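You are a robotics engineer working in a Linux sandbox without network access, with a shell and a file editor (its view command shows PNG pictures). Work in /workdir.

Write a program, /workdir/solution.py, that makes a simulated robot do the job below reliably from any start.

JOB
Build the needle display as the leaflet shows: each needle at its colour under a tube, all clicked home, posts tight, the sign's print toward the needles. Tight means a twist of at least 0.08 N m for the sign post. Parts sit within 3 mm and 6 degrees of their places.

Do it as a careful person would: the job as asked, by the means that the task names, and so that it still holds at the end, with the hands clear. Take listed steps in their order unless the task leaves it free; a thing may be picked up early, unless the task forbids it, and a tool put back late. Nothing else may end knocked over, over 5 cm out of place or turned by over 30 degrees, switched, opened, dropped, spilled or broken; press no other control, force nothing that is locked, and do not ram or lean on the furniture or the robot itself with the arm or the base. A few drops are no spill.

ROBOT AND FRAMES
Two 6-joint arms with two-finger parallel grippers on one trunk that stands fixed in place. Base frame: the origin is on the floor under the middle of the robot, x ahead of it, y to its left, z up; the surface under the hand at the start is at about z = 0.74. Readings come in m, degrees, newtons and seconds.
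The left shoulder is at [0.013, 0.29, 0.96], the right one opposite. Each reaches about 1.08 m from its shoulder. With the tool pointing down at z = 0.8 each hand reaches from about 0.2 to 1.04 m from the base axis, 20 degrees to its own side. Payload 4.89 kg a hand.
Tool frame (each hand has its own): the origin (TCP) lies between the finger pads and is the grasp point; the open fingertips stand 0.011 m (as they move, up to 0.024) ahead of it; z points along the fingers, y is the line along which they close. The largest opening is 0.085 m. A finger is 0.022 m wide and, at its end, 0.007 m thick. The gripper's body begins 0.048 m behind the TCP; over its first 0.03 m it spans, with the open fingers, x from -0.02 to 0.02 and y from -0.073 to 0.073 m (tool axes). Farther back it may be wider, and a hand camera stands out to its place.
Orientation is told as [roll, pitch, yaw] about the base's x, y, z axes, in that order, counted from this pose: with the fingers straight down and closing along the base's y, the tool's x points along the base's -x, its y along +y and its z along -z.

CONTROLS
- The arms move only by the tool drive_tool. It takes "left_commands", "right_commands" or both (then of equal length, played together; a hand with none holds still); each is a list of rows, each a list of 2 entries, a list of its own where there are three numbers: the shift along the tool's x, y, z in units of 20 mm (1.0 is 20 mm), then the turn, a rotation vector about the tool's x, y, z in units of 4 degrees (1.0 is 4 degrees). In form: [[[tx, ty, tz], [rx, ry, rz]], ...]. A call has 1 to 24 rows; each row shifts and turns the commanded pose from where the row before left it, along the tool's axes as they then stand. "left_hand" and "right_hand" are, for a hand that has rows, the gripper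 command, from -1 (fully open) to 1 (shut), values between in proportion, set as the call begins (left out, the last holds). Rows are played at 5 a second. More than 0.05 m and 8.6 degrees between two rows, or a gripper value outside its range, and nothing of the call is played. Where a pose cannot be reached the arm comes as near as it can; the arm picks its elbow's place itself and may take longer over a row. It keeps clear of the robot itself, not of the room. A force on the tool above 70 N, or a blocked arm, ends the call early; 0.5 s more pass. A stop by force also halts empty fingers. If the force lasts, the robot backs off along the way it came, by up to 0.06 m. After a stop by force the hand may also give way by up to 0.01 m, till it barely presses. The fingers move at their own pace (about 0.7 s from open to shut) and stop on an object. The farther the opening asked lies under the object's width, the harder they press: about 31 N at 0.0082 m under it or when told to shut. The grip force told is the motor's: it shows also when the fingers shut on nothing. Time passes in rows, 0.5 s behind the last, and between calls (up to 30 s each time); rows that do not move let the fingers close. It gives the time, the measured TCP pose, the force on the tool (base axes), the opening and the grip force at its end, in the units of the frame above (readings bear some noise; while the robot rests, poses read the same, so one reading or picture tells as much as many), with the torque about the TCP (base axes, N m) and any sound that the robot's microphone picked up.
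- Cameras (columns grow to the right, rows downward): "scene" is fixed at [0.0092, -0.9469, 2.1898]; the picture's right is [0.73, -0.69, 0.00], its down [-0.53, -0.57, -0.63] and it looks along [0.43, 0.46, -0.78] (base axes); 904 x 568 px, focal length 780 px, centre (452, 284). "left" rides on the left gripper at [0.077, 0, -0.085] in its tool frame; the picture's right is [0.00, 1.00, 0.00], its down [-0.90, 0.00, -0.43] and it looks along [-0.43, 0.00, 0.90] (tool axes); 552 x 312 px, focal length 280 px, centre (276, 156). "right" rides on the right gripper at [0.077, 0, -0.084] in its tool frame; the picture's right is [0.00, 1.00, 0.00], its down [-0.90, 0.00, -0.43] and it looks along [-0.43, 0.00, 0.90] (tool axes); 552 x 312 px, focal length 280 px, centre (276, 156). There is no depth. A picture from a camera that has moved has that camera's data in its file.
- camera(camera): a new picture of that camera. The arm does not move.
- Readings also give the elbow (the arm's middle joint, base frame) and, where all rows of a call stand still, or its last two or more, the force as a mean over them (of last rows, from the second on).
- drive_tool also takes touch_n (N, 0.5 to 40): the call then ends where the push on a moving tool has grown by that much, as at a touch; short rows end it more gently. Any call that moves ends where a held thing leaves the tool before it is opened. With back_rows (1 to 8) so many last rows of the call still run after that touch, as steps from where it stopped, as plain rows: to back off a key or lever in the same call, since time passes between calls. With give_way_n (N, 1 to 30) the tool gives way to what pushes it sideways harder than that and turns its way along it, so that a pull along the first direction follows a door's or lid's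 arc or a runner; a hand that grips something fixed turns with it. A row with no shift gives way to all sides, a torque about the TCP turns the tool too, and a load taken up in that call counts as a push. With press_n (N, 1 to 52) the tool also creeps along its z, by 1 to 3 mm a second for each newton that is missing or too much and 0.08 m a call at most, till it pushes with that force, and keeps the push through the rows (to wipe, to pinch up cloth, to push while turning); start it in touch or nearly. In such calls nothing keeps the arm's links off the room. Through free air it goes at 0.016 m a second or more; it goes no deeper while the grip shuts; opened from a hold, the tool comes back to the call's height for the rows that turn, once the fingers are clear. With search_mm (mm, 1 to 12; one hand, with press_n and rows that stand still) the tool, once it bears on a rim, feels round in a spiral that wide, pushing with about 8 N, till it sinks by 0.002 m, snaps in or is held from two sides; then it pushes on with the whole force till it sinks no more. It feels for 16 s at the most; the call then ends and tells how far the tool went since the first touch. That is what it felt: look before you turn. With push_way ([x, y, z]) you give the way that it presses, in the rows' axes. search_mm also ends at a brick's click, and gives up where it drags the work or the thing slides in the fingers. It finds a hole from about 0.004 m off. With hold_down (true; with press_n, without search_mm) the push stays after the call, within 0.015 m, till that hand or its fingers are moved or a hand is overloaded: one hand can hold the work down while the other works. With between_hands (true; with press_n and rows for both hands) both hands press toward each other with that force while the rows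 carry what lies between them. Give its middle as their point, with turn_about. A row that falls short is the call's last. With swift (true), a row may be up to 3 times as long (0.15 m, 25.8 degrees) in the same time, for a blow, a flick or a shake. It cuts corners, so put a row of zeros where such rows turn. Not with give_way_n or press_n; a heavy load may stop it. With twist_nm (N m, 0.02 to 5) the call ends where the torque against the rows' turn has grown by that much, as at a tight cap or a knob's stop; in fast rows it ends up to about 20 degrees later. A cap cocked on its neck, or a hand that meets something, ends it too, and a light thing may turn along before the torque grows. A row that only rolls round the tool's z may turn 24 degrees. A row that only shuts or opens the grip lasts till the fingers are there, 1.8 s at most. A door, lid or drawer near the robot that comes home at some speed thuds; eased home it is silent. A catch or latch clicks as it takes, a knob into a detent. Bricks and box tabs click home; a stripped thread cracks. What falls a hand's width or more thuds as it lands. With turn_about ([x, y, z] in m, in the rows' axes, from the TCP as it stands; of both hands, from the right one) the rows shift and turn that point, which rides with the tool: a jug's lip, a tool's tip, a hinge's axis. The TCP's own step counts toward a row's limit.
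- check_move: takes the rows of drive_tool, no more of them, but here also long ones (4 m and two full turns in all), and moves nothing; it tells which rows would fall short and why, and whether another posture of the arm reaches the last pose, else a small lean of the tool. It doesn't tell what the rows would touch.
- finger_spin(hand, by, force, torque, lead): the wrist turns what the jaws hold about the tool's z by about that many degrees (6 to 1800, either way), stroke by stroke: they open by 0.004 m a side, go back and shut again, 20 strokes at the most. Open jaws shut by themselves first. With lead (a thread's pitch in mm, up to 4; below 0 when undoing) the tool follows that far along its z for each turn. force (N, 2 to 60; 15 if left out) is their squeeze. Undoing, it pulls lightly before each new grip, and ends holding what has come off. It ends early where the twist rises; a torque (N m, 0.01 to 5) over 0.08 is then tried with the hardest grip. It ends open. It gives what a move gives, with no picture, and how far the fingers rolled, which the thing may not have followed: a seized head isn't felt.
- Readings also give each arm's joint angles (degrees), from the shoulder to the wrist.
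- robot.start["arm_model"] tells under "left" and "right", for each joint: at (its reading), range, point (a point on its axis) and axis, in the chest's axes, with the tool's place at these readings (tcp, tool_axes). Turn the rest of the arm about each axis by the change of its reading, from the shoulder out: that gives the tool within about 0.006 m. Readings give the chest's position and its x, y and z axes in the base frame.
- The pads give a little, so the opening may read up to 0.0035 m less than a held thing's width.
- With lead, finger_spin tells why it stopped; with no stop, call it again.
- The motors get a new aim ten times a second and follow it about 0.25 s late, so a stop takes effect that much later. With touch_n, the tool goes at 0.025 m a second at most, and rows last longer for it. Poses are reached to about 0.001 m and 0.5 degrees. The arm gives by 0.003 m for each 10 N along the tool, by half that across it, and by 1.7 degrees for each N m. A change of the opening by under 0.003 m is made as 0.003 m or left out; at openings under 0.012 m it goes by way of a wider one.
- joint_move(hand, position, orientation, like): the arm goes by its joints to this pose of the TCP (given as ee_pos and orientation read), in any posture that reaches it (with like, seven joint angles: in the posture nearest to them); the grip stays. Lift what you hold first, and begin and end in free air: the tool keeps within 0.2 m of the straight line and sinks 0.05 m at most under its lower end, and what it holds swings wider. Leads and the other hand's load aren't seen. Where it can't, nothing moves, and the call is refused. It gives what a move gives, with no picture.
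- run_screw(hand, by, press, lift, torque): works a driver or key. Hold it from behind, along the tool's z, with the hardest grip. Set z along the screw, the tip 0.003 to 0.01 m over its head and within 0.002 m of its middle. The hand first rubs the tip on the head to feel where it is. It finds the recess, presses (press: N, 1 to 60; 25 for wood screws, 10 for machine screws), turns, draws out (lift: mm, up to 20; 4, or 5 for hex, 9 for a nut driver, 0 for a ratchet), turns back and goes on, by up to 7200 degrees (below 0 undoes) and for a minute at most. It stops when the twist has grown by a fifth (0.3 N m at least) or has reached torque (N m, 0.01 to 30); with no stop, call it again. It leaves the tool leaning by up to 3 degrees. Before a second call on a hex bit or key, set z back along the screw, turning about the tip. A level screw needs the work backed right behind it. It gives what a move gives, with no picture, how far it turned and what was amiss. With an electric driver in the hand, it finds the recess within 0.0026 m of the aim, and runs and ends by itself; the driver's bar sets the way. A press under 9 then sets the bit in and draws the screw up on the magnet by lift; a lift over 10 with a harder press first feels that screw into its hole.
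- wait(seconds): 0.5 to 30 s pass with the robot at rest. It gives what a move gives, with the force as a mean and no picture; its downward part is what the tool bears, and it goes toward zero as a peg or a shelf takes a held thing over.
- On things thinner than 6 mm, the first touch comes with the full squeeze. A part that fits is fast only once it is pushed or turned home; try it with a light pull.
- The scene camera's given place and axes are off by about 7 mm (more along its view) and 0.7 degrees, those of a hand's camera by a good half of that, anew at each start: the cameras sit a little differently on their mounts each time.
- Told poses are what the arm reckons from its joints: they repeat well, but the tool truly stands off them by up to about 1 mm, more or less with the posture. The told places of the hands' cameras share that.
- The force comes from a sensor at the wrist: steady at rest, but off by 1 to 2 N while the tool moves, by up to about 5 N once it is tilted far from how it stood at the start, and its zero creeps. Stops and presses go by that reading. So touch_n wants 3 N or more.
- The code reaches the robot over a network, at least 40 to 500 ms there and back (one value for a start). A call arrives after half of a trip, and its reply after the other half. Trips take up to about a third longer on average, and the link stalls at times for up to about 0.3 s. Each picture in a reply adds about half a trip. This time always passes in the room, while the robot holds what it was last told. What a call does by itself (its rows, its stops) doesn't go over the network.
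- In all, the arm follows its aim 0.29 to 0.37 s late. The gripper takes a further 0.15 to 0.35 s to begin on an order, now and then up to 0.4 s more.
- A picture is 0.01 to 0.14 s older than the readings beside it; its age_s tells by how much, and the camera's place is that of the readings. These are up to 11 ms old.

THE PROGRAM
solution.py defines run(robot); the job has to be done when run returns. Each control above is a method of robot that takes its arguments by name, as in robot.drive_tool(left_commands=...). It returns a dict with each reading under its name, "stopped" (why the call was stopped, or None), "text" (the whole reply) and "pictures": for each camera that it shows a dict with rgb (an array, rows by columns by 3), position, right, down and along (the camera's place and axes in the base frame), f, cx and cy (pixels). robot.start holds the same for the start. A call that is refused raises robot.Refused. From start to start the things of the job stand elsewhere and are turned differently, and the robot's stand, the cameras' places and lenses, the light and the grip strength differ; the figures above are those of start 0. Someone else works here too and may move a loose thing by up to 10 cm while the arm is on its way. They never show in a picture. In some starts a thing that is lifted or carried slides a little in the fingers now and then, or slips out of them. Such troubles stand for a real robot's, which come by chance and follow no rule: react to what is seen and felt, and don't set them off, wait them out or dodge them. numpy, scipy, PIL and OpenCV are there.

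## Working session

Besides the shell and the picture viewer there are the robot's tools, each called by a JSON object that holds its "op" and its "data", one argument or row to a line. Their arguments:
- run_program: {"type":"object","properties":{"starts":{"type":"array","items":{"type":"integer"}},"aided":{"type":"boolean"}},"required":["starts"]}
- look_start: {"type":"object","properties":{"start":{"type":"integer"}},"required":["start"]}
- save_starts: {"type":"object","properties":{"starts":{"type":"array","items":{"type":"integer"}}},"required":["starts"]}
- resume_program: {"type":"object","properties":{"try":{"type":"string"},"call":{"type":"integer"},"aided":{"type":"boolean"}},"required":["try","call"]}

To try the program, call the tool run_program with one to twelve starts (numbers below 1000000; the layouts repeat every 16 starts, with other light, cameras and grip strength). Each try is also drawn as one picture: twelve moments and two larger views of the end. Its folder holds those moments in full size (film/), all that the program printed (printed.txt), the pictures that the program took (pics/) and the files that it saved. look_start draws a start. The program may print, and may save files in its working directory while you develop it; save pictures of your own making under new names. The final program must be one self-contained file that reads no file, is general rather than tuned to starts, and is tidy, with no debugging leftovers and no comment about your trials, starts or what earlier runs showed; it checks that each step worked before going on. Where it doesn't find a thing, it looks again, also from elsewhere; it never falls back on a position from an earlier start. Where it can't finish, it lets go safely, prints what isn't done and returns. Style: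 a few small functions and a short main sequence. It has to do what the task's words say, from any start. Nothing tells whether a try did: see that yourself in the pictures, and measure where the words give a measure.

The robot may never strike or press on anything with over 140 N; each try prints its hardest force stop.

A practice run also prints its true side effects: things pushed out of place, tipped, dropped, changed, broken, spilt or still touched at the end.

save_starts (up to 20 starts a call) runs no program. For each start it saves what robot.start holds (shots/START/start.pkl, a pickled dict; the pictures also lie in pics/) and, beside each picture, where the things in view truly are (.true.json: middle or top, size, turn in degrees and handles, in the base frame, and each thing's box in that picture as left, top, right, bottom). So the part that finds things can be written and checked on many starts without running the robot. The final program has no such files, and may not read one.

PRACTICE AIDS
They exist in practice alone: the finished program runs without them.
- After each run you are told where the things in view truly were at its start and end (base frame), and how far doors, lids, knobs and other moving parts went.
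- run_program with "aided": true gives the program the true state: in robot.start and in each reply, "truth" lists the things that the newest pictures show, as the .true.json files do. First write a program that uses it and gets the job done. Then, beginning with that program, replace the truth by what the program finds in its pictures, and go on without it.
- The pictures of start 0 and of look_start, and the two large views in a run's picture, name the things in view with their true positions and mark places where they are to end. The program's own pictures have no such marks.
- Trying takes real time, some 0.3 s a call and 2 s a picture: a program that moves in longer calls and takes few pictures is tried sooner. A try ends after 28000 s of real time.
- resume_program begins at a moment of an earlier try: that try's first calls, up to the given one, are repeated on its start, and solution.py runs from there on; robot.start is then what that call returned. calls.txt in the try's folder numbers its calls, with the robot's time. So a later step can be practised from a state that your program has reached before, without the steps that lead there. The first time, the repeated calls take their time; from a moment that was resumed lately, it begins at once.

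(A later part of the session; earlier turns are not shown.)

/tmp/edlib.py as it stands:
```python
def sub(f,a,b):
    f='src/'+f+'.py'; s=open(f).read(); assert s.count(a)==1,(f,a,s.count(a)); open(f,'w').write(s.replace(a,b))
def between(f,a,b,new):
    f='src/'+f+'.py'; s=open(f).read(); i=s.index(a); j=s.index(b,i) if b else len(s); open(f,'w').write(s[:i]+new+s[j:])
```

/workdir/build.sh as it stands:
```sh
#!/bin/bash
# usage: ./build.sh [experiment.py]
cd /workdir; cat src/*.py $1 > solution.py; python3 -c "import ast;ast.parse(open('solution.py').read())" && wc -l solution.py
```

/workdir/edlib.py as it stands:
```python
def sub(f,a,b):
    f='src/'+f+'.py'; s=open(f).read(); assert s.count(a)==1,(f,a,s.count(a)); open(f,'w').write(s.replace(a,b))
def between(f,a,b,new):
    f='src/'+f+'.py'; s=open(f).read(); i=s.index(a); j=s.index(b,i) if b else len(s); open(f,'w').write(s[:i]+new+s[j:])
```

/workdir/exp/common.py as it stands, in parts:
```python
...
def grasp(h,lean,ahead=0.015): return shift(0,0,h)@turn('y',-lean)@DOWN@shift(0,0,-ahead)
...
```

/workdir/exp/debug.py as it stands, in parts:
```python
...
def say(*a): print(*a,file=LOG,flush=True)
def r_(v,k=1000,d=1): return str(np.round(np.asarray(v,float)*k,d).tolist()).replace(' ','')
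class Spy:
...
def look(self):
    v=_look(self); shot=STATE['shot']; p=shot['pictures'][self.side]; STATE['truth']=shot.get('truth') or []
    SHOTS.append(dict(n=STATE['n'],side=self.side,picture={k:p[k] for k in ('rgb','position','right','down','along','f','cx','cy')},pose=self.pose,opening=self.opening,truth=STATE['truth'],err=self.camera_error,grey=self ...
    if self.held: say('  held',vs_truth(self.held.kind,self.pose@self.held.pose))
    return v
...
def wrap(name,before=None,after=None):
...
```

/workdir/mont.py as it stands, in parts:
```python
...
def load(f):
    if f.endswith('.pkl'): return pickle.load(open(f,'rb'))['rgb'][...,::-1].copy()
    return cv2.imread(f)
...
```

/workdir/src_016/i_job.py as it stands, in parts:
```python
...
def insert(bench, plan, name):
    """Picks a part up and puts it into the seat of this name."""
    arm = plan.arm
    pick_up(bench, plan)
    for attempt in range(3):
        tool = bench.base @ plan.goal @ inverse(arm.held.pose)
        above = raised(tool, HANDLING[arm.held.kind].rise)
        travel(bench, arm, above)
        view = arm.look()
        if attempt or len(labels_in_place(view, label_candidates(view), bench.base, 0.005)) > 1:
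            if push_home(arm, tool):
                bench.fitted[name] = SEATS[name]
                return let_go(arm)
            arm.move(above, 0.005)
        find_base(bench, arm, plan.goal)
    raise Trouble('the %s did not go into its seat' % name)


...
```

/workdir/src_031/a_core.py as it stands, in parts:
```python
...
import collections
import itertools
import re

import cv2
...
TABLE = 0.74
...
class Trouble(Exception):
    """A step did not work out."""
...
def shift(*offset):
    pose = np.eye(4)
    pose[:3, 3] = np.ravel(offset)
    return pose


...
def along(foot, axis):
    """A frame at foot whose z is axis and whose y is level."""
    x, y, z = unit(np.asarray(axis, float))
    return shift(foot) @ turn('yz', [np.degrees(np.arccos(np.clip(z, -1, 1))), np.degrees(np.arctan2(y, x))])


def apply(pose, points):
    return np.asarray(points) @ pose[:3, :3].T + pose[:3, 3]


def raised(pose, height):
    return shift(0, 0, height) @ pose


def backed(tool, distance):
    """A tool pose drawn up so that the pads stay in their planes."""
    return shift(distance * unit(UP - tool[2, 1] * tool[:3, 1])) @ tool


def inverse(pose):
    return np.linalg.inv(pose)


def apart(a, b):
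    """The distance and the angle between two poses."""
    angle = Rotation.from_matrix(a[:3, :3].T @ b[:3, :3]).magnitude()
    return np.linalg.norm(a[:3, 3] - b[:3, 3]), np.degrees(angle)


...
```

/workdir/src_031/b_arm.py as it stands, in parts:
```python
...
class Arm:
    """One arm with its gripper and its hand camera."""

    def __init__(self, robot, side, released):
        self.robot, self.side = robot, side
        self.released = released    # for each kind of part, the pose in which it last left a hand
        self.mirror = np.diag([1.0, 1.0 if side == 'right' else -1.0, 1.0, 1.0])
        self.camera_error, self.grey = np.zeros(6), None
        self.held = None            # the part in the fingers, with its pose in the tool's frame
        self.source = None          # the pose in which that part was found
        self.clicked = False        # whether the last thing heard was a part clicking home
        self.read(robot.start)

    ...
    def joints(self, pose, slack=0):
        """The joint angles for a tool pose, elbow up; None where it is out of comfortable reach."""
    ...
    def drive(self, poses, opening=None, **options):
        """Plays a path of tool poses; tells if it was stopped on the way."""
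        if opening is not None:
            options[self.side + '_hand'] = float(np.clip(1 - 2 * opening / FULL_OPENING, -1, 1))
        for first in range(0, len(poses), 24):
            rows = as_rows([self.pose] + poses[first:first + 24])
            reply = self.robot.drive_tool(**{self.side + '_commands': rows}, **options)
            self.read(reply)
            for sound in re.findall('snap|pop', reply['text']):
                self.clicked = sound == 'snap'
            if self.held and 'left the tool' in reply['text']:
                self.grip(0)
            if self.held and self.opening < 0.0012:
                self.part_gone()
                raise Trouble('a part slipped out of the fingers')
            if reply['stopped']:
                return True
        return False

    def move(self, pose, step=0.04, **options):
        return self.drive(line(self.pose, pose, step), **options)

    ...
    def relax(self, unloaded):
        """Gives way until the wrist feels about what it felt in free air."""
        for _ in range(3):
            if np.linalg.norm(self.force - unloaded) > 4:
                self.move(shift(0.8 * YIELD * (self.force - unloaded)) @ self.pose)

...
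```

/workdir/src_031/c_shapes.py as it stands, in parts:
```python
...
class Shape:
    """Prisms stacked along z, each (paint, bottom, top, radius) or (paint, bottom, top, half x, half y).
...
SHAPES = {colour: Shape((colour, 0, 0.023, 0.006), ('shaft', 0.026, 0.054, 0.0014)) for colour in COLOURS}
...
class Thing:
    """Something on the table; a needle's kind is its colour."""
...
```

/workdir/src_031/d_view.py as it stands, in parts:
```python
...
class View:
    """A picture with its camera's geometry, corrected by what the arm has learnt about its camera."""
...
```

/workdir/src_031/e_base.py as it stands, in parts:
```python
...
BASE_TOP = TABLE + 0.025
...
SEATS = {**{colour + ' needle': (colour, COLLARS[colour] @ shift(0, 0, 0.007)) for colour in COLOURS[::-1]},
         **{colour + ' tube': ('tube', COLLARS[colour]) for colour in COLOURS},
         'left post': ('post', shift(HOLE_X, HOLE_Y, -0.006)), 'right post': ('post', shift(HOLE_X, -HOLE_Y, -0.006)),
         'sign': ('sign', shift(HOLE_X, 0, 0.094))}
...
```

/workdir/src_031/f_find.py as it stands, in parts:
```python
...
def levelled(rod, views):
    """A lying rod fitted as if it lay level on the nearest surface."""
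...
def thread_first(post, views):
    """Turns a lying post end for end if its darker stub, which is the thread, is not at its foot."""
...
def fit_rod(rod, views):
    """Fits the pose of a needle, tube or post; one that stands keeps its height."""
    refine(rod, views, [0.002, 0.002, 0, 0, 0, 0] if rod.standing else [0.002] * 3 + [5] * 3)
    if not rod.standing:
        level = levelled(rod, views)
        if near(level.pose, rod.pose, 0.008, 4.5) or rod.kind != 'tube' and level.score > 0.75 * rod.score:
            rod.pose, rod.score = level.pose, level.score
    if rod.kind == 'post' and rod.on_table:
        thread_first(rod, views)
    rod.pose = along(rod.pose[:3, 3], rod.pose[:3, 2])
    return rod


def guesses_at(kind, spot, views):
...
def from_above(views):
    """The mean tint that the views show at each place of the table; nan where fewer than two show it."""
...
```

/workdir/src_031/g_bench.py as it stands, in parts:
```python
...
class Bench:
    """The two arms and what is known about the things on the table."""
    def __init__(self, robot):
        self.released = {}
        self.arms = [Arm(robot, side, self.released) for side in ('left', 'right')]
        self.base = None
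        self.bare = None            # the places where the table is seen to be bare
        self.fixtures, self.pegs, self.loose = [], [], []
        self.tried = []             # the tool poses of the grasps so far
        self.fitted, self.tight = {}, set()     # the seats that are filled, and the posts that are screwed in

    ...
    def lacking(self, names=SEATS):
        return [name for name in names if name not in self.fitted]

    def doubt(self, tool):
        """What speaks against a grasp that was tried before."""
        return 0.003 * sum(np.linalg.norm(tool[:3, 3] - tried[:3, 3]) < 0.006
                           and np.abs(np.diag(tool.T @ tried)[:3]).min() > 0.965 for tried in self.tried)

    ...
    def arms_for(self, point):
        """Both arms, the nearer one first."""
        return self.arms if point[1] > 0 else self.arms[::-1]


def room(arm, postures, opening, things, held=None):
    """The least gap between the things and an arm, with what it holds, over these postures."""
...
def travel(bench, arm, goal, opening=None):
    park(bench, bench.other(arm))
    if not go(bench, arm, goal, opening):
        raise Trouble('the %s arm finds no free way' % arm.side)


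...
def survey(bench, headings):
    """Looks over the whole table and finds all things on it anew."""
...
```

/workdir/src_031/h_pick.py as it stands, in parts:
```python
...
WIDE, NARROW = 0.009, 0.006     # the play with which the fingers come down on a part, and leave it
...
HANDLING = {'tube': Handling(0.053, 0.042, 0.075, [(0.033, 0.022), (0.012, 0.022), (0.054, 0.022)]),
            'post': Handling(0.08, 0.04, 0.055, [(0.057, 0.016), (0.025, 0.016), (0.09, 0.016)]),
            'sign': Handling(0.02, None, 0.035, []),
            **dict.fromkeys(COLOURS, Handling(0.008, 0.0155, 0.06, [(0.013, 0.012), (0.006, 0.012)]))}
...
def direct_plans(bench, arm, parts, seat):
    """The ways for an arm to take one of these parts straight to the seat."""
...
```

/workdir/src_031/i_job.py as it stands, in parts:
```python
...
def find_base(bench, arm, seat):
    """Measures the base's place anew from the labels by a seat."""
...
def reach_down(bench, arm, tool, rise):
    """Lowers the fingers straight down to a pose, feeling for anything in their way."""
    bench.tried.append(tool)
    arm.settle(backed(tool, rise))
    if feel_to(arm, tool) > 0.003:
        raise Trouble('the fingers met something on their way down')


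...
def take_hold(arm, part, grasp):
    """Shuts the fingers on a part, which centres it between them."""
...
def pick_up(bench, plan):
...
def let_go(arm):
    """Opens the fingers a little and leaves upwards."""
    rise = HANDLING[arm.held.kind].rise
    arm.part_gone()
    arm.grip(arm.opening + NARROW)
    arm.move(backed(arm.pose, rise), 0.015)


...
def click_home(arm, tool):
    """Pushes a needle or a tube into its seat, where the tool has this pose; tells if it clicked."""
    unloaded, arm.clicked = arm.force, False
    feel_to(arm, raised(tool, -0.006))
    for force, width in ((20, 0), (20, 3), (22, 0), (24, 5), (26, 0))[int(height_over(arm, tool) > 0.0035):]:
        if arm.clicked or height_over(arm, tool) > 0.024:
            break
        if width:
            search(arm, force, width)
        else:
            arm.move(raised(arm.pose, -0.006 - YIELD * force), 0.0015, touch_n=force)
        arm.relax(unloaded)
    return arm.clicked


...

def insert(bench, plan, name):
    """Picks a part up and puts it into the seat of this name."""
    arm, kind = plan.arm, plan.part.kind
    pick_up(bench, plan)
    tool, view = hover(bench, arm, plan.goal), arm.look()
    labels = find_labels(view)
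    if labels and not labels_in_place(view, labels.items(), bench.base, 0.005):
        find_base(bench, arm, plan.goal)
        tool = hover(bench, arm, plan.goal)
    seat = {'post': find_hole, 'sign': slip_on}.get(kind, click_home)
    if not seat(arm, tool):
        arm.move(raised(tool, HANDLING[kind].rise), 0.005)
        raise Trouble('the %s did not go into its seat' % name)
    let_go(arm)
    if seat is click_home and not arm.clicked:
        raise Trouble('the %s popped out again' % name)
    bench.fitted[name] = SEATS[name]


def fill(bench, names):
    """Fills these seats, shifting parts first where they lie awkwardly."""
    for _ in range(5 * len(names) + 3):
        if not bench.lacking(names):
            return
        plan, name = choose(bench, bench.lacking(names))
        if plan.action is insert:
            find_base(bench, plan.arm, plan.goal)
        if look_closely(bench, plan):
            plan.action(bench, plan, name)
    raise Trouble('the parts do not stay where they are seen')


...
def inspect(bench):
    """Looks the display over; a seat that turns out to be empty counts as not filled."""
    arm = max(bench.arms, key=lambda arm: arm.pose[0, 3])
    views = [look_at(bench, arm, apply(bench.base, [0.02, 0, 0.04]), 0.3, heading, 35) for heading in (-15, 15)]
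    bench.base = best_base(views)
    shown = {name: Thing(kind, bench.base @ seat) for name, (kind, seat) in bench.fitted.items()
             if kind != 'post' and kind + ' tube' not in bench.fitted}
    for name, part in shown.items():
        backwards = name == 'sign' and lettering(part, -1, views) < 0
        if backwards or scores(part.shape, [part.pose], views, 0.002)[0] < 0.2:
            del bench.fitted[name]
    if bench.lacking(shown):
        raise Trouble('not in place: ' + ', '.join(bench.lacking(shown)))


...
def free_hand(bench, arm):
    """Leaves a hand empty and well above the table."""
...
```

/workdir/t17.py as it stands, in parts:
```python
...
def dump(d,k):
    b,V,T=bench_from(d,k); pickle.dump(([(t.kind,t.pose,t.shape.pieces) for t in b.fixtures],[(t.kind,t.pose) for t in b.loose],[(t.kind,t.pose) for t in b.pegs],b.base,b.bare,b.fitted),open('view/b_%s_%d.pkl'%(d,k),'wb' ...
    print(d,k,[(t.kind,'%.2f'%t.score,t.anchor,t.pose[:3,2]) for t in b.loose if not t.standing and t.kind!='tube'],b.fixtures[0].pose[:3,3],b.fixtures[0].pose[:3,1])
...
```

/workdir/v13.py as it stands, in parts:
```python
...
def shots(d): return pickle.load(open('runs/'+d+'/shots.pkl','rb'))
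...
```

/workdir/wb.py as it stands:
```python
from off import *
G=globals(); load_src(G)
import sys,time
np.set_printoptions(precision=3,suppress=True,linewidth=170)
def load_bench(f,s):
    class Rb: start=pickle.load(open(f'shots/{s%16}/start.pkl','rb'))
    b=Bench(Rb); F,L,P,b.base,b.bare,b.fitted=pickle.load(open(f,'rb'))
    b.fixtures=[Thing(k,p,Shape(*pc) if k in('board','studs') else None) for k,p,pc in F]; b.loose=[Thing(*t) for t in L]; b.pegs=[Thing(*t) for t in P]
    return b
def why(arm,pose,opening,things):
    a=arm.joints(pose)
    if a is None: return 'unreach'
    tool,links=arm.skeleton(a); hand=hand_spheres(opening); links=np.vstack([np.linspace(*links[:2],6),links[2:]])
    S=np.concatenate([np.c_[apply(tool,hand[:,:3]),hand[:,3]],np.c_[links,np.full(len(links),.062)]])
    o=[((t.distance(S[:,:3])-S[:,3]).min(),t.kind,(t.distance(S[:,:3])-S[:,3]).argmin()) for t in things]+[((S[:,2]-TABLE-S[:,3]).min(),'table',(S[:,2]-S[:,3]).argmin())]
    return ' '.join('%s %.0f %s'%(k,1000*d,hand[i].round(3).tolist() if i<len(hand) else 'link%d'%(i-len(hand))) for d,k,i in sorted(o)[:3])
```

View /workdir/view/x.png

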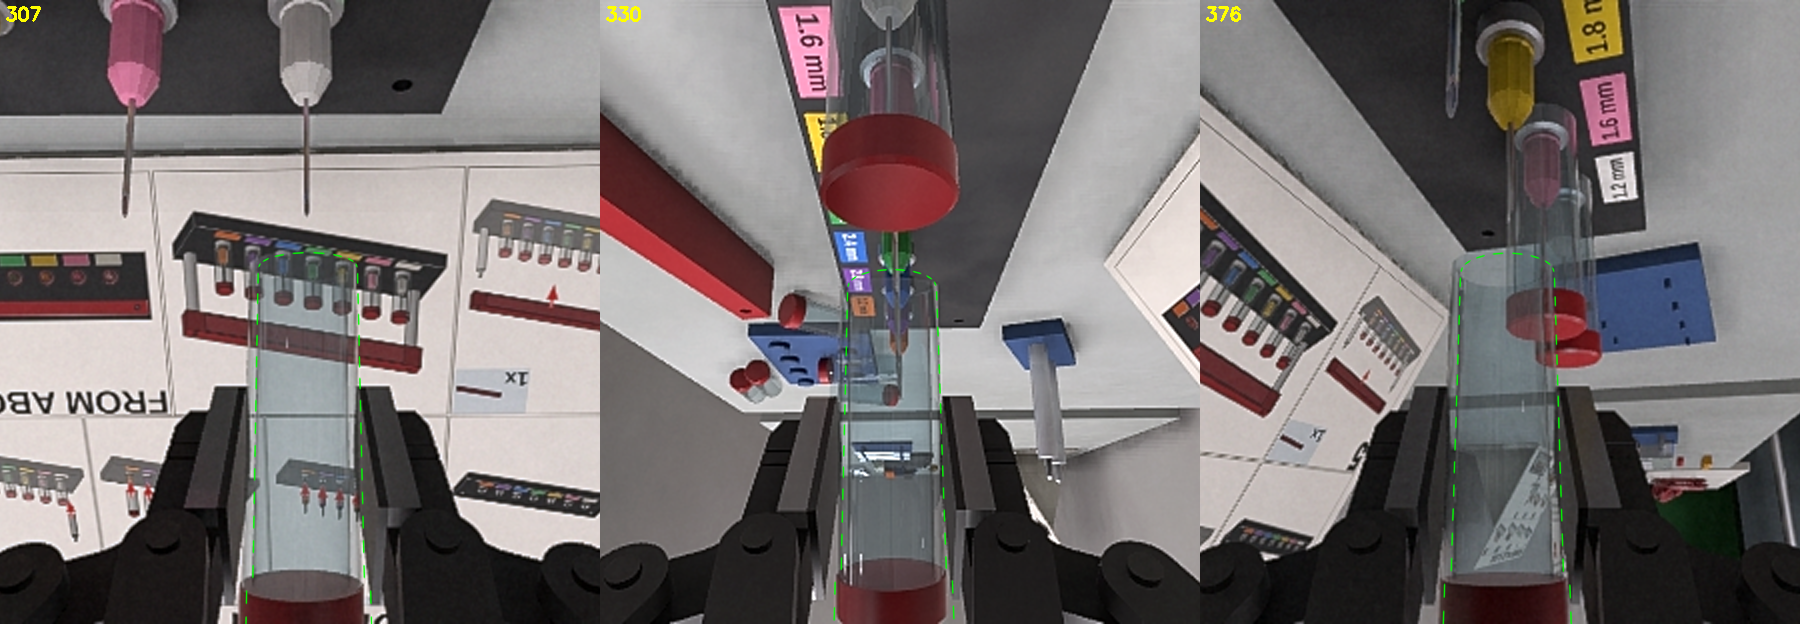

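```bash
cd /workdir; export OMP_NUM_THREADS=1; python3 - <<'E'
from edlib import *
# level fit: compare axes only
sub('f_find',"""    if not rod.standing:
        level = levelled(rod, views)
""","""    rod.pose = along(rod.pose[:3, 3], rod.pose[:3, 2])
    if not rod.standing:
        level = levelled(rod, views)
""")
sub('f_find',"""        thread_first(rod, views)
    rod.pose = along(rod.pose[:3, 3], rod.pose[:3, 2])
""","""        thread_first(rod, views)
""")
# sounds
sub('b_arm',"""    def __init__(self, robot, side, released):
        self.robot, self.side = robot, side
        self.released = released    # for each kind of part, the pose in which it last left a hand
""","""    def __init__(self, robot, side, released, pops):
        self.robot, self.side = robot, side
        self.released = released    # for each kind of part, the pose in which it last left a hand
        self.pops = pops            # where a hand was when a part was heard to pop out of its seat
""")
sub('b_arm',"""        self.clicked = False        # whether the last thing heard was a part clicking home
""","""        self.clicks = 0             # the snaps that were heard, less the pops
""")
sub('b_arm',"""            for sound in re.findall('snap|pop', reply['text']):
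                self.clicked = sound == 'snap'
""","""            self.clicks += reply['text'].count('snap') - reply['text'].count('pop')
            self.pops += [self.pose] * reply['text'].count('pop')
""")
sub('a_core',"import itertools\nimport re\n","import itertools\n")
sub('g_bench',"""        self.released = {}
        self.arms = [Arm(robot, side, self.released) for side in ('left', 'right')]
""","""        self.released, self.pops = {}, []
        self.arms = [Arm(robot, side, self.released, self.pops) for side in ('left', 'right')]
""")
sub('g_bench',"""    def doubt(self, tool):""","""    def exposed(self):
        \"\"\"The fitted parts by name, but for the posts and the needles under tubes.\"\"\"
        return {name: Thing(kind, self.base @ seat) for name, (kind, seat) in self.fitted.items()
                if kind != 'post' and kind + ' tube' not in self.fitted}

    def doubt(self, tool):""")
sub('i_job',"""    unloaded, arm.clicked = arm.force, False
""","""    unloaded, clicks = arm.force, arm.clicks
""")
sub('i_job',"if arm.clicked or height_over","if arm.clicks != clicks or height_over")
sub('i_job',"    return arm.clicked\n","    return arm.clicks > clicks\n")
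sub('i_job',"""    seat = {'post': find_hole, 'sign': slip_on}.get(kind, click_home)
    if not seat(arm, tool):
        arm.move(raised(tool, HANDLING[kind].rise), 0.005)
        raise Trouble('the %s did not go into its seat' % name)
    let_go(arm)
    if seat is click_home and not arm.clicked:
        raise Trouble('the %s popped out again' % name)
    bench.fitted[name] = SEATS[name]
""","""    seat_held(bench, arm, tool, name)


def holds_fast(bench, name):
    \"\"\"Tries a fitted needle or tube with a light pull; one that gives is clicked home again.\"\"\"
    kind, seat = SEATS[name]
    find_base(bench, bench.arms_for(apply(bench.base, seat[:3, 3]))[0], seat)
    del bench.fitted[name]
    part, rise = Thing(kind, bench.base @ seat), HANDLING[kind].rise
    plan = max((plan for arm in bench.arms for plan in direct_plans(bench, arm, [part], seat)), key=lambda p: p.merit)
    arm, tool = plan.arm, part.pose @ plan.grasp.pose
    travel(bench, arm, backed(tool, rise), plan.grasp.width + WIDE)
    reach_down(bench, arm, tool, rise)
    unloaded = arm.force
    take_hold(arm, part, plan.grasp)
    arm.relax(unloaded)
    if not arm.move(raised(arm.pose, 0.006), 0.0005, touch_n=3):
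        seat_held(bench, arm, tool, name)
        return False
    let_go(arm)
    bench.fitted[name] = SEATS[name]
    return True


def make_up_for_pops(bench):
    \"\"\"Finds the part that was heard to pop out, from that place outwards, and clicks it home again.\"\"\"
    for _ in range(4):
        if bench.pops:
            place, parts = bench.pops.pop(0), bench.exposed()
            for name in sorted(parts.keys() - {'sign'}, key=lambda name: apart(parts[name].pose, place)[0]):
                if not holds_fast(bench, name):
                    break
""")
sub('i_job',"""def insert(bench, plan, name):""","""def seat_held(bench, arm, tool, name):
    \"\"\"Brings the held part home from over its seat, and leaves it there.\"\"\"
    kind = arm.held.kind
    if not {'post': find_hole, 'sign': slip_on}.get(kind, click_home)(arm, tool):
        arm.move(raised(tool, HANDLING[kind].rise), 0.005)
        raise Trouble('the %s did not go into its seat' % name)
    let_go(arm)
    bench.fitted[name] = SEATS[name]


def insert(bench, plan, name):""")
sub('i_job',"""    arm, kind = plan.arm, plan.part.kind
    pick_up(bench, plan)
    tool, view""","""    arm = plan.arm
    pick_up(bench, plan)
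    tool, view""")
sub('i_job',"""        if not bench.lacking(names):
            return
""","""        make_up_for_pops(bench)
        if not bench.lacking(names):
            return
""")
sub('i_job',"""    shown = {name: Thing(kind, bench.base @ seat) for name, (kind, seat) in bench.fitted.items()
             if kind != 'post' and kind + ' tube' not in bench.fitted}
""","""    shown = bench.exposed()
""")
E
grep -rn "heard" runs/*/log.txt | sed 's/.*heard/heard/' | sort | uniq -c | sort -rn | head -20; grep -rhi "pop" runs/*/log.txt | grep -v "heard: pop" | head -3
python3 - <<'E'
import pickle,numpy as np
S=pickle.load(open('/workdir/runs/031_start112/shots.pkl','rb'))
e=[e for e in S if e['n']==330][0]
print(e['held'], [(k,) for k,p,pc in e['things']])
E
```

```text
    613 heard: snap
     16 heard: thud
      5 heard: pop
      1 heard: thud, thud
  !! #73 insert the orange needle popped out again
  !! #73 fill the orange needle popped out again
('tube', array([[-7.10049530e-01,  7.69454421e-03, -7.04109692e-01,
         2.61293753e-02],
       [ 4.98012953e-03,  9.99970161e-01,  5.90557982e-03,
         0.00000000e+00],
       [ 7.04134123e-01,  6.86696709e-04, -7.10066663e-01,
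         4.43317155e-02],
       [ 0.00000000e+00,  0.00000000e+00,  0.00000000e+00,
         1.00000000e+00]])) [('base',), ('collar',), ('collar',), ('collar',), ('collar',), ('collar',), ('collar',), ('collar',), ('orange',), ('purple',), ('blue',), ('yellow',), ('pink',), ('white',), ('green',), ('tube',), ('leaflet',), ('board',), ('studs',), ('board',), ('studs',), ('board',), ('peg',), ('peg',), ('peg',), ('peg',), ('peg',), ('peg',), ('peg',), ('sign',), ('tube',), ('tube',), ('tube',), ('tube',), ('tube',), ('post',), ('post',)]
```

```bash
cd /workdir; export OMP_NUM_THREADS=1; cat > exp/restore.py <<'E'

# practice only: rebuilds the bench of an earlier try from its shots
import types
def restore(robot,folder,call):
    S=[e for e in pickle.load(open('/workdir/runs/'+folder+'/shots.pkl','rb')) if e['n']<=call]; spy=Spy(robot); b=Bench(spy); STATE['n']=call
    for a in b.arms:
        e=[e for e in S if e['side']==a.side][-1]; a.camera_error,a.grey=e['err'],e['grey']
    V=[View(e['picture'],types.SimpleNamespace(grey=e['grey'],camera_error=b.arms[e['side']=='right'].camera_error,opening=e['opening'],pose=e['pose'])) for e in S[:24]]
    b.bare=(np.abs(from_above(V))<[.08,.08,.35]).all(-1); e=S[-1]; T=e['things']; b.base=T[0][1]@shift(-.036,0,0)
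    k=[t[0] for t in T].index('leaflet')
    for kind,pose,_ in T[8:k]:
        n=min((n for n in SEATS if SEATS[n][0]==kind),key=lambda n:np.linalg.norm(b.base@SEATS[n][1]-pose)); b.fitted[n]=SEATS[n]
    for kind,pose,pc in T[k:]:
        (b.fixtures if kind in('leaflet','board','studs') else b.pegs if kind=='peg' else b.loose).append(Thing(kind,pose,SHAPES['rack' if pc==SHAPES['rack'].pieces else 'post board'] if kind=='board' else None))
    arm=b.arms[e['side']=='right']
    if e['held']: arm.held=Thing(*e['held']); arm.source=b.base@shift(-.1,0,TABLE-BASE_TOP)
    return spy,b,arm,e
def truths(*words):
    say('  truth',*['%s%s/%s'%(t['name'][:4],r_(t['centre']),t['tilt']) for t in STATE['truth'] if any(w in t['name'] for w in words)])
E
cat > exp/e15.py <<'E'

wrap('holds_fast',lambda b,n:say('#%d try'%STATE['n'],n),lambda r,m,b,n:say('  fast' if r else '  GAVE',n))
def run(robot):
    spy,b,arm,e=restore(robot,'031_start112',331); b.pops.append(arm.pose); tool=raised(e['pose'],-HANDLING['tube'].rise)
    try:
        arm.move(raised(tool,HANDLING['tube'].rise),.005); arm.look(); truths('needle','tube')
        free_hand(b,arm)
        survey(b,[0]); truths('needle')
        make_up_for_pops(b); say('pops',len(b.pops))
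        for n in b.exposed(): holds_fast(b,n); say('pops',len(b.pops),[a.clicks for a in b.arms])
        inspect(b); truths('needle','tube')
    finally: pickle.dump(SHOTS,open('shots.pkl','wb'))
E
./build.sh "exp/debug.py exp/restore.py exp/e15.py"
```

```text
1644 solution.py
```

{"op": "resume_program", "data": {
  "try": "031_start112",
  "call": 331,
  "aided": true
}}

```text
start 112: the program ran to its end; ended at 1178 s after 163 calls; force stops 0; side effects: none; picture: runs/032_start112/film.png
truly, at the start (base frame, m): header sign middle [0.705, -0.053, 0.757], turned -76.0 degrees; white sample needle middle [0.84, 0.243, 0.779], turned -83.0 degrees; pink sample needle middle [0.787, 0.214, 0.779], turned -83.0 degrees; yellow sample needle middle [0.845, 0.198, 0.779], turned -83.0 degrees; green sample needle middle [0.776, 0.304, 0.779], turned -83.0 degrees; blue sample needle middle [0.792, 0.17, 0.779], turned -83.0 degrees; purple sample needle middle [0.781, 0.259, 0.779], turned -83.0 degrees; orange sample needle middle [0.835, 0.288, 0.779], turned -83.0 degrees; cover tube middle [0.677, -0.341, 0.752], turned -166.0 degrees; cover tube middle [0.634, -0.391, 0.752], turned -15.0 degrees; cover tube middle [0.689, -0.477, 0.752], turned 179.0 degrees; cover tube middle [0.663, -0.512, 0.752], turned 179.0 degrees; cover tube middle [0.782, -0.288, 0.752], turned 46.0 degrees; cover tube middle [0.799, -0.387, 0.764], turned 99.0 degrees; cover tube middle [0.796, -0.495, 0.764], turned -120.0 degrees; sign post middle [0.954, -0.354, 0.805], turned -69.0 degrees
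truly, at the end (base frame, m): header sign middle [0.705, -0.053, 0.757], turned -76.0 degrees; white sample needle middle [0.836, 0.026, 0.799], turned -97.0 degrees; pink sample needle middle [0.836, -0.016, 0.799], turned -97.0 degrees; yellow sample needle middle [0.836, -0.058, 0.799], turned -131.0 degrees; green sample needle middle [0.836, -0.1, 0.799], turned -28.0 degrees; blue sample needle middle [0.836, -0.142, 0.799], turned -134.0 degrees; purple sample needle middle [0.835, -0.184, 0.799], turned -55.0 degrees; orange sample needle middle [0.835, -0.226, 0.799], turned -107.0 degrees; cover tube middle [0.836, 0.026, 0.801], turned -134.0 degrees; cover tube middle [0.689, -0.477, 0.752], turned 179.0 degrees; cover tube middle [0.663, -0.512, 0.752], turned 179.0 degrees; cover tube middle [0.782, -0.288, 0.752], turned 46.0 degrees; cover tube middle [0.799, -0.387, 0.764], turned 99.0 degrees; cover tube middle [0.796, -0.495, 0.764], turned -120.0 degrees; sign post middle [0.954, -0.354, 0.805], turned -69.0 degrees; sign post middle [0.976, -0.41, 0.805], turned -69.0 degrees
```

```bash
cd /workdir; cut -c1-300 runs/032_start112/log.txt
```

```text
  held err [0,6,2] tilt 0/9
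  truth whit[836.0,26.0,799.0]/0 pink[836.0,-16.0,799.0]/0 yell[836.0,-58.0,799.0]/0 gree[836.0,-100.0,799.0]/0 blue[836.0,-142.0,799.0]/0 purp[835.0,-184.0,799.0]/0 oran[835.0,-226.0,799.0]/0 cove[836.0,26.0,803.0]/0 cove[835.0,-21.0,876.0]/9 cove[689.0,-477.0,752.0]/90 cove[663.0,-512.0,752.0]/90 
   #338 l t810 {'touch_n': 3} off [0.4,-0.2,10.5] 0.1deg F [0.9,-0.4,2.3] T [0.01,0.13,0.05] gap 24.8 row 17: TOUCH
   #339 l t812 ('grip', 0.0308) off [-0.1,0.0,0.0] 0.0deg F [-0.1,-0.8,1.5] T [0.02,0.17,0.08] gap 30.4 
   #341 r t816 ('grip', 0.0852) off [-0.2,0.0,0.0] 0.0deg F [0.2,0.4,0.8] T [-0.08,0.04,-0.02] gap 84.8 
   #361 l t848 ('grip', 0.0852) off [0.2,-0.2,0.0] 0.1deg F [-0.6,-0.1,0.7] T [0.02,-0.08,0.0] gap 84.8 
#381 survey si75 tu64 tu61 tu61 tu59 tu59 tu51 po80 po74 [814.3,-100.8]
  truth whit[836.0,26.0,799.0]/0 pink[836.0,-16.0,799.0]/0 yell[836.0,-58.0,799.0]/0 gree[836.0,-100.0,799.0]/0 blue[836.0,-142.0,799.0]/0 purp[835.0,-184.0,799.0]/0 oran[835.0,-226.0,799.0]/0
#381 try pink needle
  base moved [-0.3,-0.3] yaw -0.14
   #389 r t933 {'touch_n': 4} off [-0.5,-0.2,-0.3] 0.2deg F [1.3,1.4,1.5] T [-0.26,0.19,0.03] gap 20.4 
   #390 r t935 ('grip', 0) off [-0.9,0.8,-0.1] 0.2deg F [-2.2,2.4,2.3] T [-0.23,0.17,0.03] gap 12.4 
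   #391 r t937 {'touch_n': 3} off [-0.1,-0.1,-6.0] 0.0deg F [-0.9,3.5,1.9] T [-0.27,0.2,0.04] gap 12.4 row 6: TOUCH
   #392 r t938 ('grip', 0.0184) off [1.3,-0.3,-0.1] 0.1deg F [1.1,1.6,0.8] T [-0.28,0.17,0.03] gap 18.4 
  fast pink needle
#393 try white tube
  base moved [-0.6,1.3] yaw 0.06
   #401 l t970 {'touch_n': 4} off [0.2,-0.5,-0.3] 0.3deg F [-0.3,-0.3,0.8] T [0.08,0.02,0.02] gap 33.7 
   #402 l t972 ('grip', 0) off [0.1,-0.2,0.3] 0.6deg F [-0.1,-0.5,1.5] T [0.1,0.03,0.03] gap 24.8 
   #403 l t975 {'touch_n': 3} off [0.0,0.1,-0.9] 0.0deg F [-0.9,-0.6,1.1] T [0.12,-0.05,0.03] gap 24.8 
   #404 l t976 {'touch_n': 4} off [-0.3,0.0,6.1] 0.3deg F [-1.0,-0.7,2.1] T [0.08,-0.09,0.04] gap 24.8 row 3: TOUCH
   #405 l t979 {'touch_n': 20} off [0.4,0.3,16.5] 0.1deg F [-1.2,0.2,2.3] T [0.05,-0.2,0.03] gap 24.8 row 10: TOUCH heard: snap
  home [0.1,0.3,-1.4]
   #406 l t980 ('grip', 0.0308) off [0.0,-0.1,0.0] 0.0deg F [-1.6,-0.6,1.8] T [0.09,-0.12,0.03] gap 30.8 
  GAVE white tube
pops 0
#407 try orange needle
  base moved [0.5,-1.2] yaw -0.01
   #415 r t1010 {'touch_n': 4} off [-0.5,-0.4,0.5] 0.2deg F [0.0,0.8,2.5] T [-0.19,0.1,0.01] gap 21.3 
   #416 r t1012 ('grip', 0) off [-0.2,1.2,0.3] 0.7deg F [-0.8,4.2,2.4] T [-0.12,0.12,0.02] gap 12.4 
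   #417 r t1014 {'touch_n': 3} off [0.1,0.1,-6.0] 0.1deg F [-2.1,3.2,2.1] T [-0.13,0.13,0.01] gap 12.4 row 6: TOUCH
   #418 r t1015 ('grip', 0.0184) off [0.1,-0.6,-0.2] 0.5deg F [-0.2,1.3,2.5] T [-0.25,0.09,-0.03] gap 18.4 
  fast orange needle
pops 0 [1, 0]
#419 try purple needle
  base moved [-0.1,0.0] yaw -0.09
   #424 r t1031 {'touch_n': 4} off [-0.1,0.2,-0.2] 0.4deg F [1.0,1.3,2.3] T [-0.29,0.19,0.03] gap 21.6 
   #425 r t1032 ('grip', 0) off [-1.1,0.8,0.3] 0.2deg F [-3.5,2.0,2.4] T [-0.17,0.11,0.03] gap 12.4 
   #427 r t1035 {'touch_n': 3} off [0.0,0.1,-6.0] 0.1deg F [0.4,1.2,1.7] T [-0.19,0.04,0.0] gap 12.4 row 7: TOUCH
   #428 r t1036 ('grip', 0.0184) off [-0.8,-0.6,-0.1] 0.0deg F [0.6,1.1,1.3] T [-0.21,0.11,0.01] gap 18.4 
  fast purple needle
pops 0 [1, 0]
#429 try blue needle
  base moved [0.4,-0.2] yaw -0.04
   #437 r t1056 {'touch_n': 4} off [0.0,-0.2,1.2] 0.3deg F [0.8,1.4,2.0] T [-0.29,0.14,0.02] gap 21.3 
   #438 r t1057 ('grip', 0) off [-1.6,1.1,-0.5] 0.3deg F [-5.0,3.6,1.8] T [-0.2,0.29,0.04] gap 12.4 
   #440 r t1060 {'touch_n': 3} off [0.0,0.0,-6.0] 0.0deg F [4.3,3.7,1.0] T [-0.22,0.13,0.0] gap 12.4 row 6: TOUCH
   #441 r t1062 ('grip', 0.0184) off [-1.0,-0.7,0.3] 0.3deg F [0.7,2.0,0.4] T [-0.31,0.11,0.01] gap 18.4 
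  fast blue needle
pops 0 [1, 0]
#442 try yellow needle
  base moved [-0.3,0.1] yaw -0.01
   #449 r t1080 {'touch_n': 4} off [0.0,0.7,0.1] 0.3deg F [1.3,1.7,1.6] T [-0.32,0.22,0.03] gap 21.3 
   #450 r t1082 ('grip', 0) off [-1.2,0.6,-0.2] 0.6deg F [-2.0,2.4,2.1] T [-0.24,0.15,0.03] gap 12.4 
   #451 r t1084 {'touch_n': 3} off [0.1,0.0,-6.0] 0.3deg F [-1.0,4.0,2.0] T [-0.19,0.16,0.02] gap 12.4 row 6: TOUCH
   #452 r t1085 ('grip', 0.0184) off [1.0,-1.1,0.6] 0.6deg F [1.0,1.7,1.6] T [-0.32,0.17,0.01] gap 18.4 
  fast yellow needle
pops 0 [1, 0]
#453 try green needle
  base moved [-0.1,0.0] yaw -0.07
   #461 r t1105 {'touch_n': 4} off [-0.5,1.0,0.2] 0.6deg F [0.6,1.0,1.8] T [-0.23,0.13,0.02] gap 21.6 
   #462 r t1107 ('grip', 0) off [-0.5,0.0,0.2] 0.2deg F [-1.1,3.5,0.8] T [-0.19,0.13,0.02] gap 12.8 
   #463 r t1109 {'touch_n': 3} off [-0.1,0.0,-6.0] 0.2deg F [-0.3,1.9,0.9] T [-0.26,0.09,0.0] gap 12.8 row 7: TOUCH
   #464 r t1110 ('grip', 0.0188) off [0.4,-0.8,-0.1] 0.0deg F [0.1,1.2,0.8] T [-0.22,0.04,0.0] gap 18.9 
  fast green needle
pops 0 [1, 0]
#465 try pink needle
  base moved [0.2,-0.1] yaw -0.03
   #470 r t1126 {'touch_n': 4} off [0.1,0.2,-1.0] 0.2deg F [-0.2,1.4,1.6] T [-0.29,0.01,-0.01] gap 21.6 
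   #471 r t1128 ('grip', 0) off [-1.3,0.8,0.2] 0.3deg F [-4.2,2.8,2.1] T [-0.2,0.11,0.03] gap 12.4 
   #473 r t1131 {'touch_n': 3} off [0.0,0.0,-6.0] 0.0deg F [-0.6,0.9,1.4] T [-0.23,0.06,0.01] gap 12.4 row 5: TOUCH
   #474 r t1132 ('grip', 0.0184) off [0.0,0.0,0.0] 0.0deg F [0.0,1.2,1.4] T [-0.23,0.04,0.0] gap 18.4 
  fast pink needle
pops 0 [1, 0]
#475 try white tube
  base moved [-1.1,1.5] yaw 0.06
   #486 l t1167 {'touch_n': 4} off [-0.0,-0.2,0.3] 0.5deg F [-0.8,-1.2,1.5] T [0.19,-0.02,0.04] gap 33.7 
   #487 l t1168 ('grip', 0) off [-0.1,0.1,0.3] 0.3deg F [-0.1,1.3,2.2] T [0.29,-0.01,0.06] gap 24.8  heard: pop
   #488 l t1169 {'touch_n': 3} off [-0.4,0.0,-5.7] 0.2deg F [0.3,-0.4,1.9] T [0.25,0.04,0.04] gap 24.8 row 4: TOUCH
   #489 l t1171 ('grip', 0.0308) off [-0.1,-0.1,0.0] 0.8deg F [-0.5,-0.6,1.3] T [0.1,0.02,0.02] gap 30.8  heard: snap
  fast white tube
pops 1 [1, 0]
  inspected
  truth whit[836.0,26.0,799.0]/0 pink[836.0,-16.0,799.0]/0 yell[836.0,-58.0,799.0]/0 gree[836.0,-100.0,799.0]/0 blue[836.0,-142.0,799.0]/0 purp[835.0,-184.0,799.0]/0 oran[835.0,-226.0,799.0]/0 cove[836.0,26.0,801.0]/0 cove[749.0,398.0,777.0]/0 cove[689.0,-477.0,752.0]/90 cove[663.0,-512.0,752.0]/90 
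```

```bash
cd /workdir; export OMP_NUM_THREADS=1; cat > t40.py <<'E'
# clearance at the seat with the fingers shut, for all logged insertions
from wb import *
class Rb: start=pickle.load(open('shots/0/start.pkl','rb'))
b=Bench(Rb)
for d in sys.argv[1:]:
    S=pickle.load(open(d+'/shots.pkl','rb')); o=[]
    for e in S:
        if e['held'] and e['held'][0]!='sign':
            T=[Thing(k,p,Shape(*pc) if k in('board','studs') else None) for k,p,pc in e['things'] if k not in('studs',)]
            arm=b.arms[e['side']=='right']; rise=HANDLING[e['held'][0]].rise; tool=raised(e['pose'],-rise)
            if abs((tool@e['held'][1])[2,3]-.765)>.01: continue
            g=[min(room(arm,[arm.joints(raised(tool,z),5)],e['opening']+k,T) for z in np.arange(0,.06,.004)) for k in (0,.006)]
            o.append('%s%.0f/%.0f'%(e['held'][0][:2],1000*g[0],1000*g[1]))
            if min(g)<.002: print('  ',e['n'],why(arm,tool,e['opening'],T),'|',why(arm,tool,e['opening']+.006,T))
    print(d,*o)
E
python3 t40.py runs/031_start11? runs/023_start*
```

```text
runs/031_start110 or4/6 pu4/5 bl4/5 gr4/7 ye4/6 pi4/5 wh4/5 tu11/10 tu6/9 tu6/8 tu6/9 tu5/8 tu6/9 tu6/9 po27/28 po17/15
runs/031_start111 or3/4 pu4/6 bl4/6 gr4/6 ye4/6 pi4/6 wh4/5 tu11/12 tu11/11 tu6/6 tu5/7 tu6/8 tu6/9 tu6/9 po28/29 po22/21
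runs/031_start112 or4/4 pu3/4 bl4/5 gr4/6 ye4/6 pi4/5 wh4/5 gr3/5 tu6/9 tu4/4 tu6/9 tu6/8 tu6/9 tu6/9 tu6/9 po28/28 po22/21
   170 collar 1 [0.011, 0.006, 0.023, 0.0] base 8 [0.011, 0.006, 0.023, 0.0] collar 12 [0.011, 0.02, 0.017, 0.0] | collar 2 [0.011, -0.009, 0.023, 0.0] base 9 [0.011, 0.009, 0.023, 0.0] collar 10 [0.011, 0.023, 0.017, 0.0]
runs/031_start113 or4/6 pu4/5 bl1/2 gr4/5 ye4/6 pi3/5 wh4/5 tu11/9 tu2/5 tu10/10 tu5/8 tu6/8 tu6/9 tu6/9 tu6/9 po24/24 po18/16
runs/031_start114 or4/5 pu4/6 bl3/5 gr4/6 ye4/5 pi4/5 wh4/5 tu10/7 tu4/6 tu6/9 tu6/9 tu6/8 tu6/9 tu5/8 po19/20 po19/17
runs/031_start115 or3/3 pu4/6 bl4/7 gr4/6 ye4/5 pi4/6 wh4/6 tu7/7 tu6/8 tu6/8 tu6/8 tu4/2 tu6/8 tu6/9 po28/28 po20/19
runs/023_start100 or4/5 pu3/6 bl4/5 gr4/5 ye4/5 pi4/4 wh4/6 tu11/12 tu6/8 tu6/7 tu6/9 tu6/9 tu6/9 tu7/10 po28/28 po22/21
runs/023_start101 or4/7 pu4/7 bl4/5 gr4/5 ye3/5 pi4/6 wh4/6 tu11/12 tu6/7 tu6/8 tu5/7 tu6/9 tu6/7 tu6/9 tu6/9 po28/28 po19/17
   286 collar 1 [0.011, -0.006, 0.023, 0.0] base 5 [0.011, -0.013, 0.023, 0.0] sign 8 [0.081, 0.0, -0.1, 0.024] | collar 3 [0.011, -0.009, 0.023, 0.0] base 5 [0.011, -0.016, 0.023, 0.0] sign 8 [0.081, 0.0, -0.1, 0.024]
runs/023_start102 or4/4 bl4/5 gr4/5 ye4/6 pi4/6 wh1/3 pu5/7 tu11/11 tu5/7 tu4/6 tu6/9 tu6/9 tu5/7 tu6/9 po27/27 po22/21
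runs/023_start105 or3/5 pu3/5 bl4/5 gr4/7 ye4/6 pi4/6 wh4/7 tu10/9 tu10/11 tu6/8 tu6/9 tu6/9 tu6/9
runs/023_start106 or4/4 pu4/4 bl3/5 gr4/7 ye4/7 pi4/6 wh3/6 tu10/11 tu6/8 tu5/7 tu6/8 tu6/8 tu6/9 tu6/9 po30/30 po27/27 po17/15 po11/9
runs/023_start107 or4/6 pu4/6 bl4/6 gr4/5 ye4/5 pi4/5 wh4/6 tu10/11 tu10/10 tu5/8 tu10/10 tu6/9 tu4/7 tu6/9 tu7/10 po27/27 po16/14
runs/023_start109 or4/6 pu4/7 bl4/6 gr5/7 ye4/5 pi4/5 wh4/6 tu10/12 tu10/10 tu5/8 tu4/6 tu5/7 tu4/6 tu6/9 po27/27 po18/17
runs/023_start97 or4/5 pu4/6 bl4/6 gr4/5 ye4/6 pi3/6 wh4/5 tu10/9 tu2/5 tu6/7 tu4/7 tu6/9 tu4/7 tu6/9 po25/25 po19/17
```

```bash
cd /workdir; export OMP_NUM_THREADS=1; cat > t41.py <<'E'
from wb import *
class Rb: start=pickle.load(open('shots/0/start.pkl','rb'))
b=Bench(Rb)
S=pickle.load(open('runs/031_start112/shots.pkl','rb')); e=[e for e in S if e['n']==330][0]
T=[Thing(k,p,Shape(*pc) if k in('board','studs') else None) for k,p,pc in e['things'] if k not in('studs',)]
arm=b.arms[0]; tool=raised(e['pose'],-.075)
for z in (0,.0078,.02):
    t=raised(tool,z); print(z,why(arm,t,.0248,[T[15]]))
    print('cap top centre in tool frame',apply(inverse(t)@T[15].pose,[0,0,.075]), 'rim',apply(inverse(t)@T[15].pose,[[0,.0122,.075],[0,-.0122,.075],[.0122,0,.075],[-.0122,0,.075]]))
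print(tool, T[15].pose[:3,3])
E
python3 t41.py; ls runs/031_start112/film; sed -n 328,336p runs/031_start112/calls.txt; ls runs/032_start112/film runs/032_start112/pics | head -30
```

```text
0 tube 4 [0.0, 0.0, -0.072, 0.024] table 51 [0.011, -0.019, 0.023, 0.0]
cap top centre in tool frame [ 0.003  0.    -0.038] rim [[ 0.012  0.    -0.047]
 [-0.006  0.    -0.03 ]
 [ 0.003  0.013 -0.038]
 [ 0.003 -0.012 -0.038]]
0.0078 tube 8 [0.011, 0.012, -0.01, 0.0] table 59 [0.011, -0.019, 0.023, 0.0]
cap top centre in tool frame [ 0.009  0.    -0.033] rim [[ 0.017  0.    -0.041]
 [-0.     0.    -0.024]
 [ 0.009  0.013 -0.033]
 [ 0.008 -0.012 -0.033]]
0.02 tube 6 [0.011, 0.012, -0.01, 0.0] table 71 [0.011, -0.019, 0.023, 0.0]
cap top centre in tool frame [ 0.017  0.    -0.024] rim [[ 0.026  0.    -0.033]
 [ 0.008  0.    -0.015]
 [ 0.017  0.012 -0.024]
 [ 0.017 -0.012 -0.024]]
[[ 0.007  1.    -0.     0.835]
 [ 0.712 -0.006 -0.702 -0.003]
 [-0.702  0.005 -0.712  0.815]
 [ 0.     0.     0.     1.   ]] [0.836 0.026 0.765]
00_0s.png
01_49s.png
02_92s.png
03_188s.png
04_274s.png
05_437s.png
06_624s.png
07_942s.png
08_1110s.png
09_1406s.png
10_1645s.png
11_1944s.png
328 782.3 s drive_tool
329 783.3 s drive_tool
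330 783.4 s camera
331 787.5 s drive_tool
332 805.0 s drive_tool
333 805.9 s drive_tool
334 808.7 s drive_tool
335 809.8 s drive_tool
336 811.5 s drive_tool
runs/032_start112/film:
00_0s.png
01_38s.png
02_63s.png
03_103s.png
04_188s.png
05_274s.png
06_338s.png
07_493s.png
08_695s.png
09_910s.png
10_1010s.png
11_1178s.png

runs/032_start112/pics:
380_left.json
380_left.png
392_right.json
392_right.png
394_right.json
394_right.png
396_right.json
396_right.png
398_right.json
398_right.png
400_right.json
400_right.png
402_right.json
402_right.png
404_right.json
```

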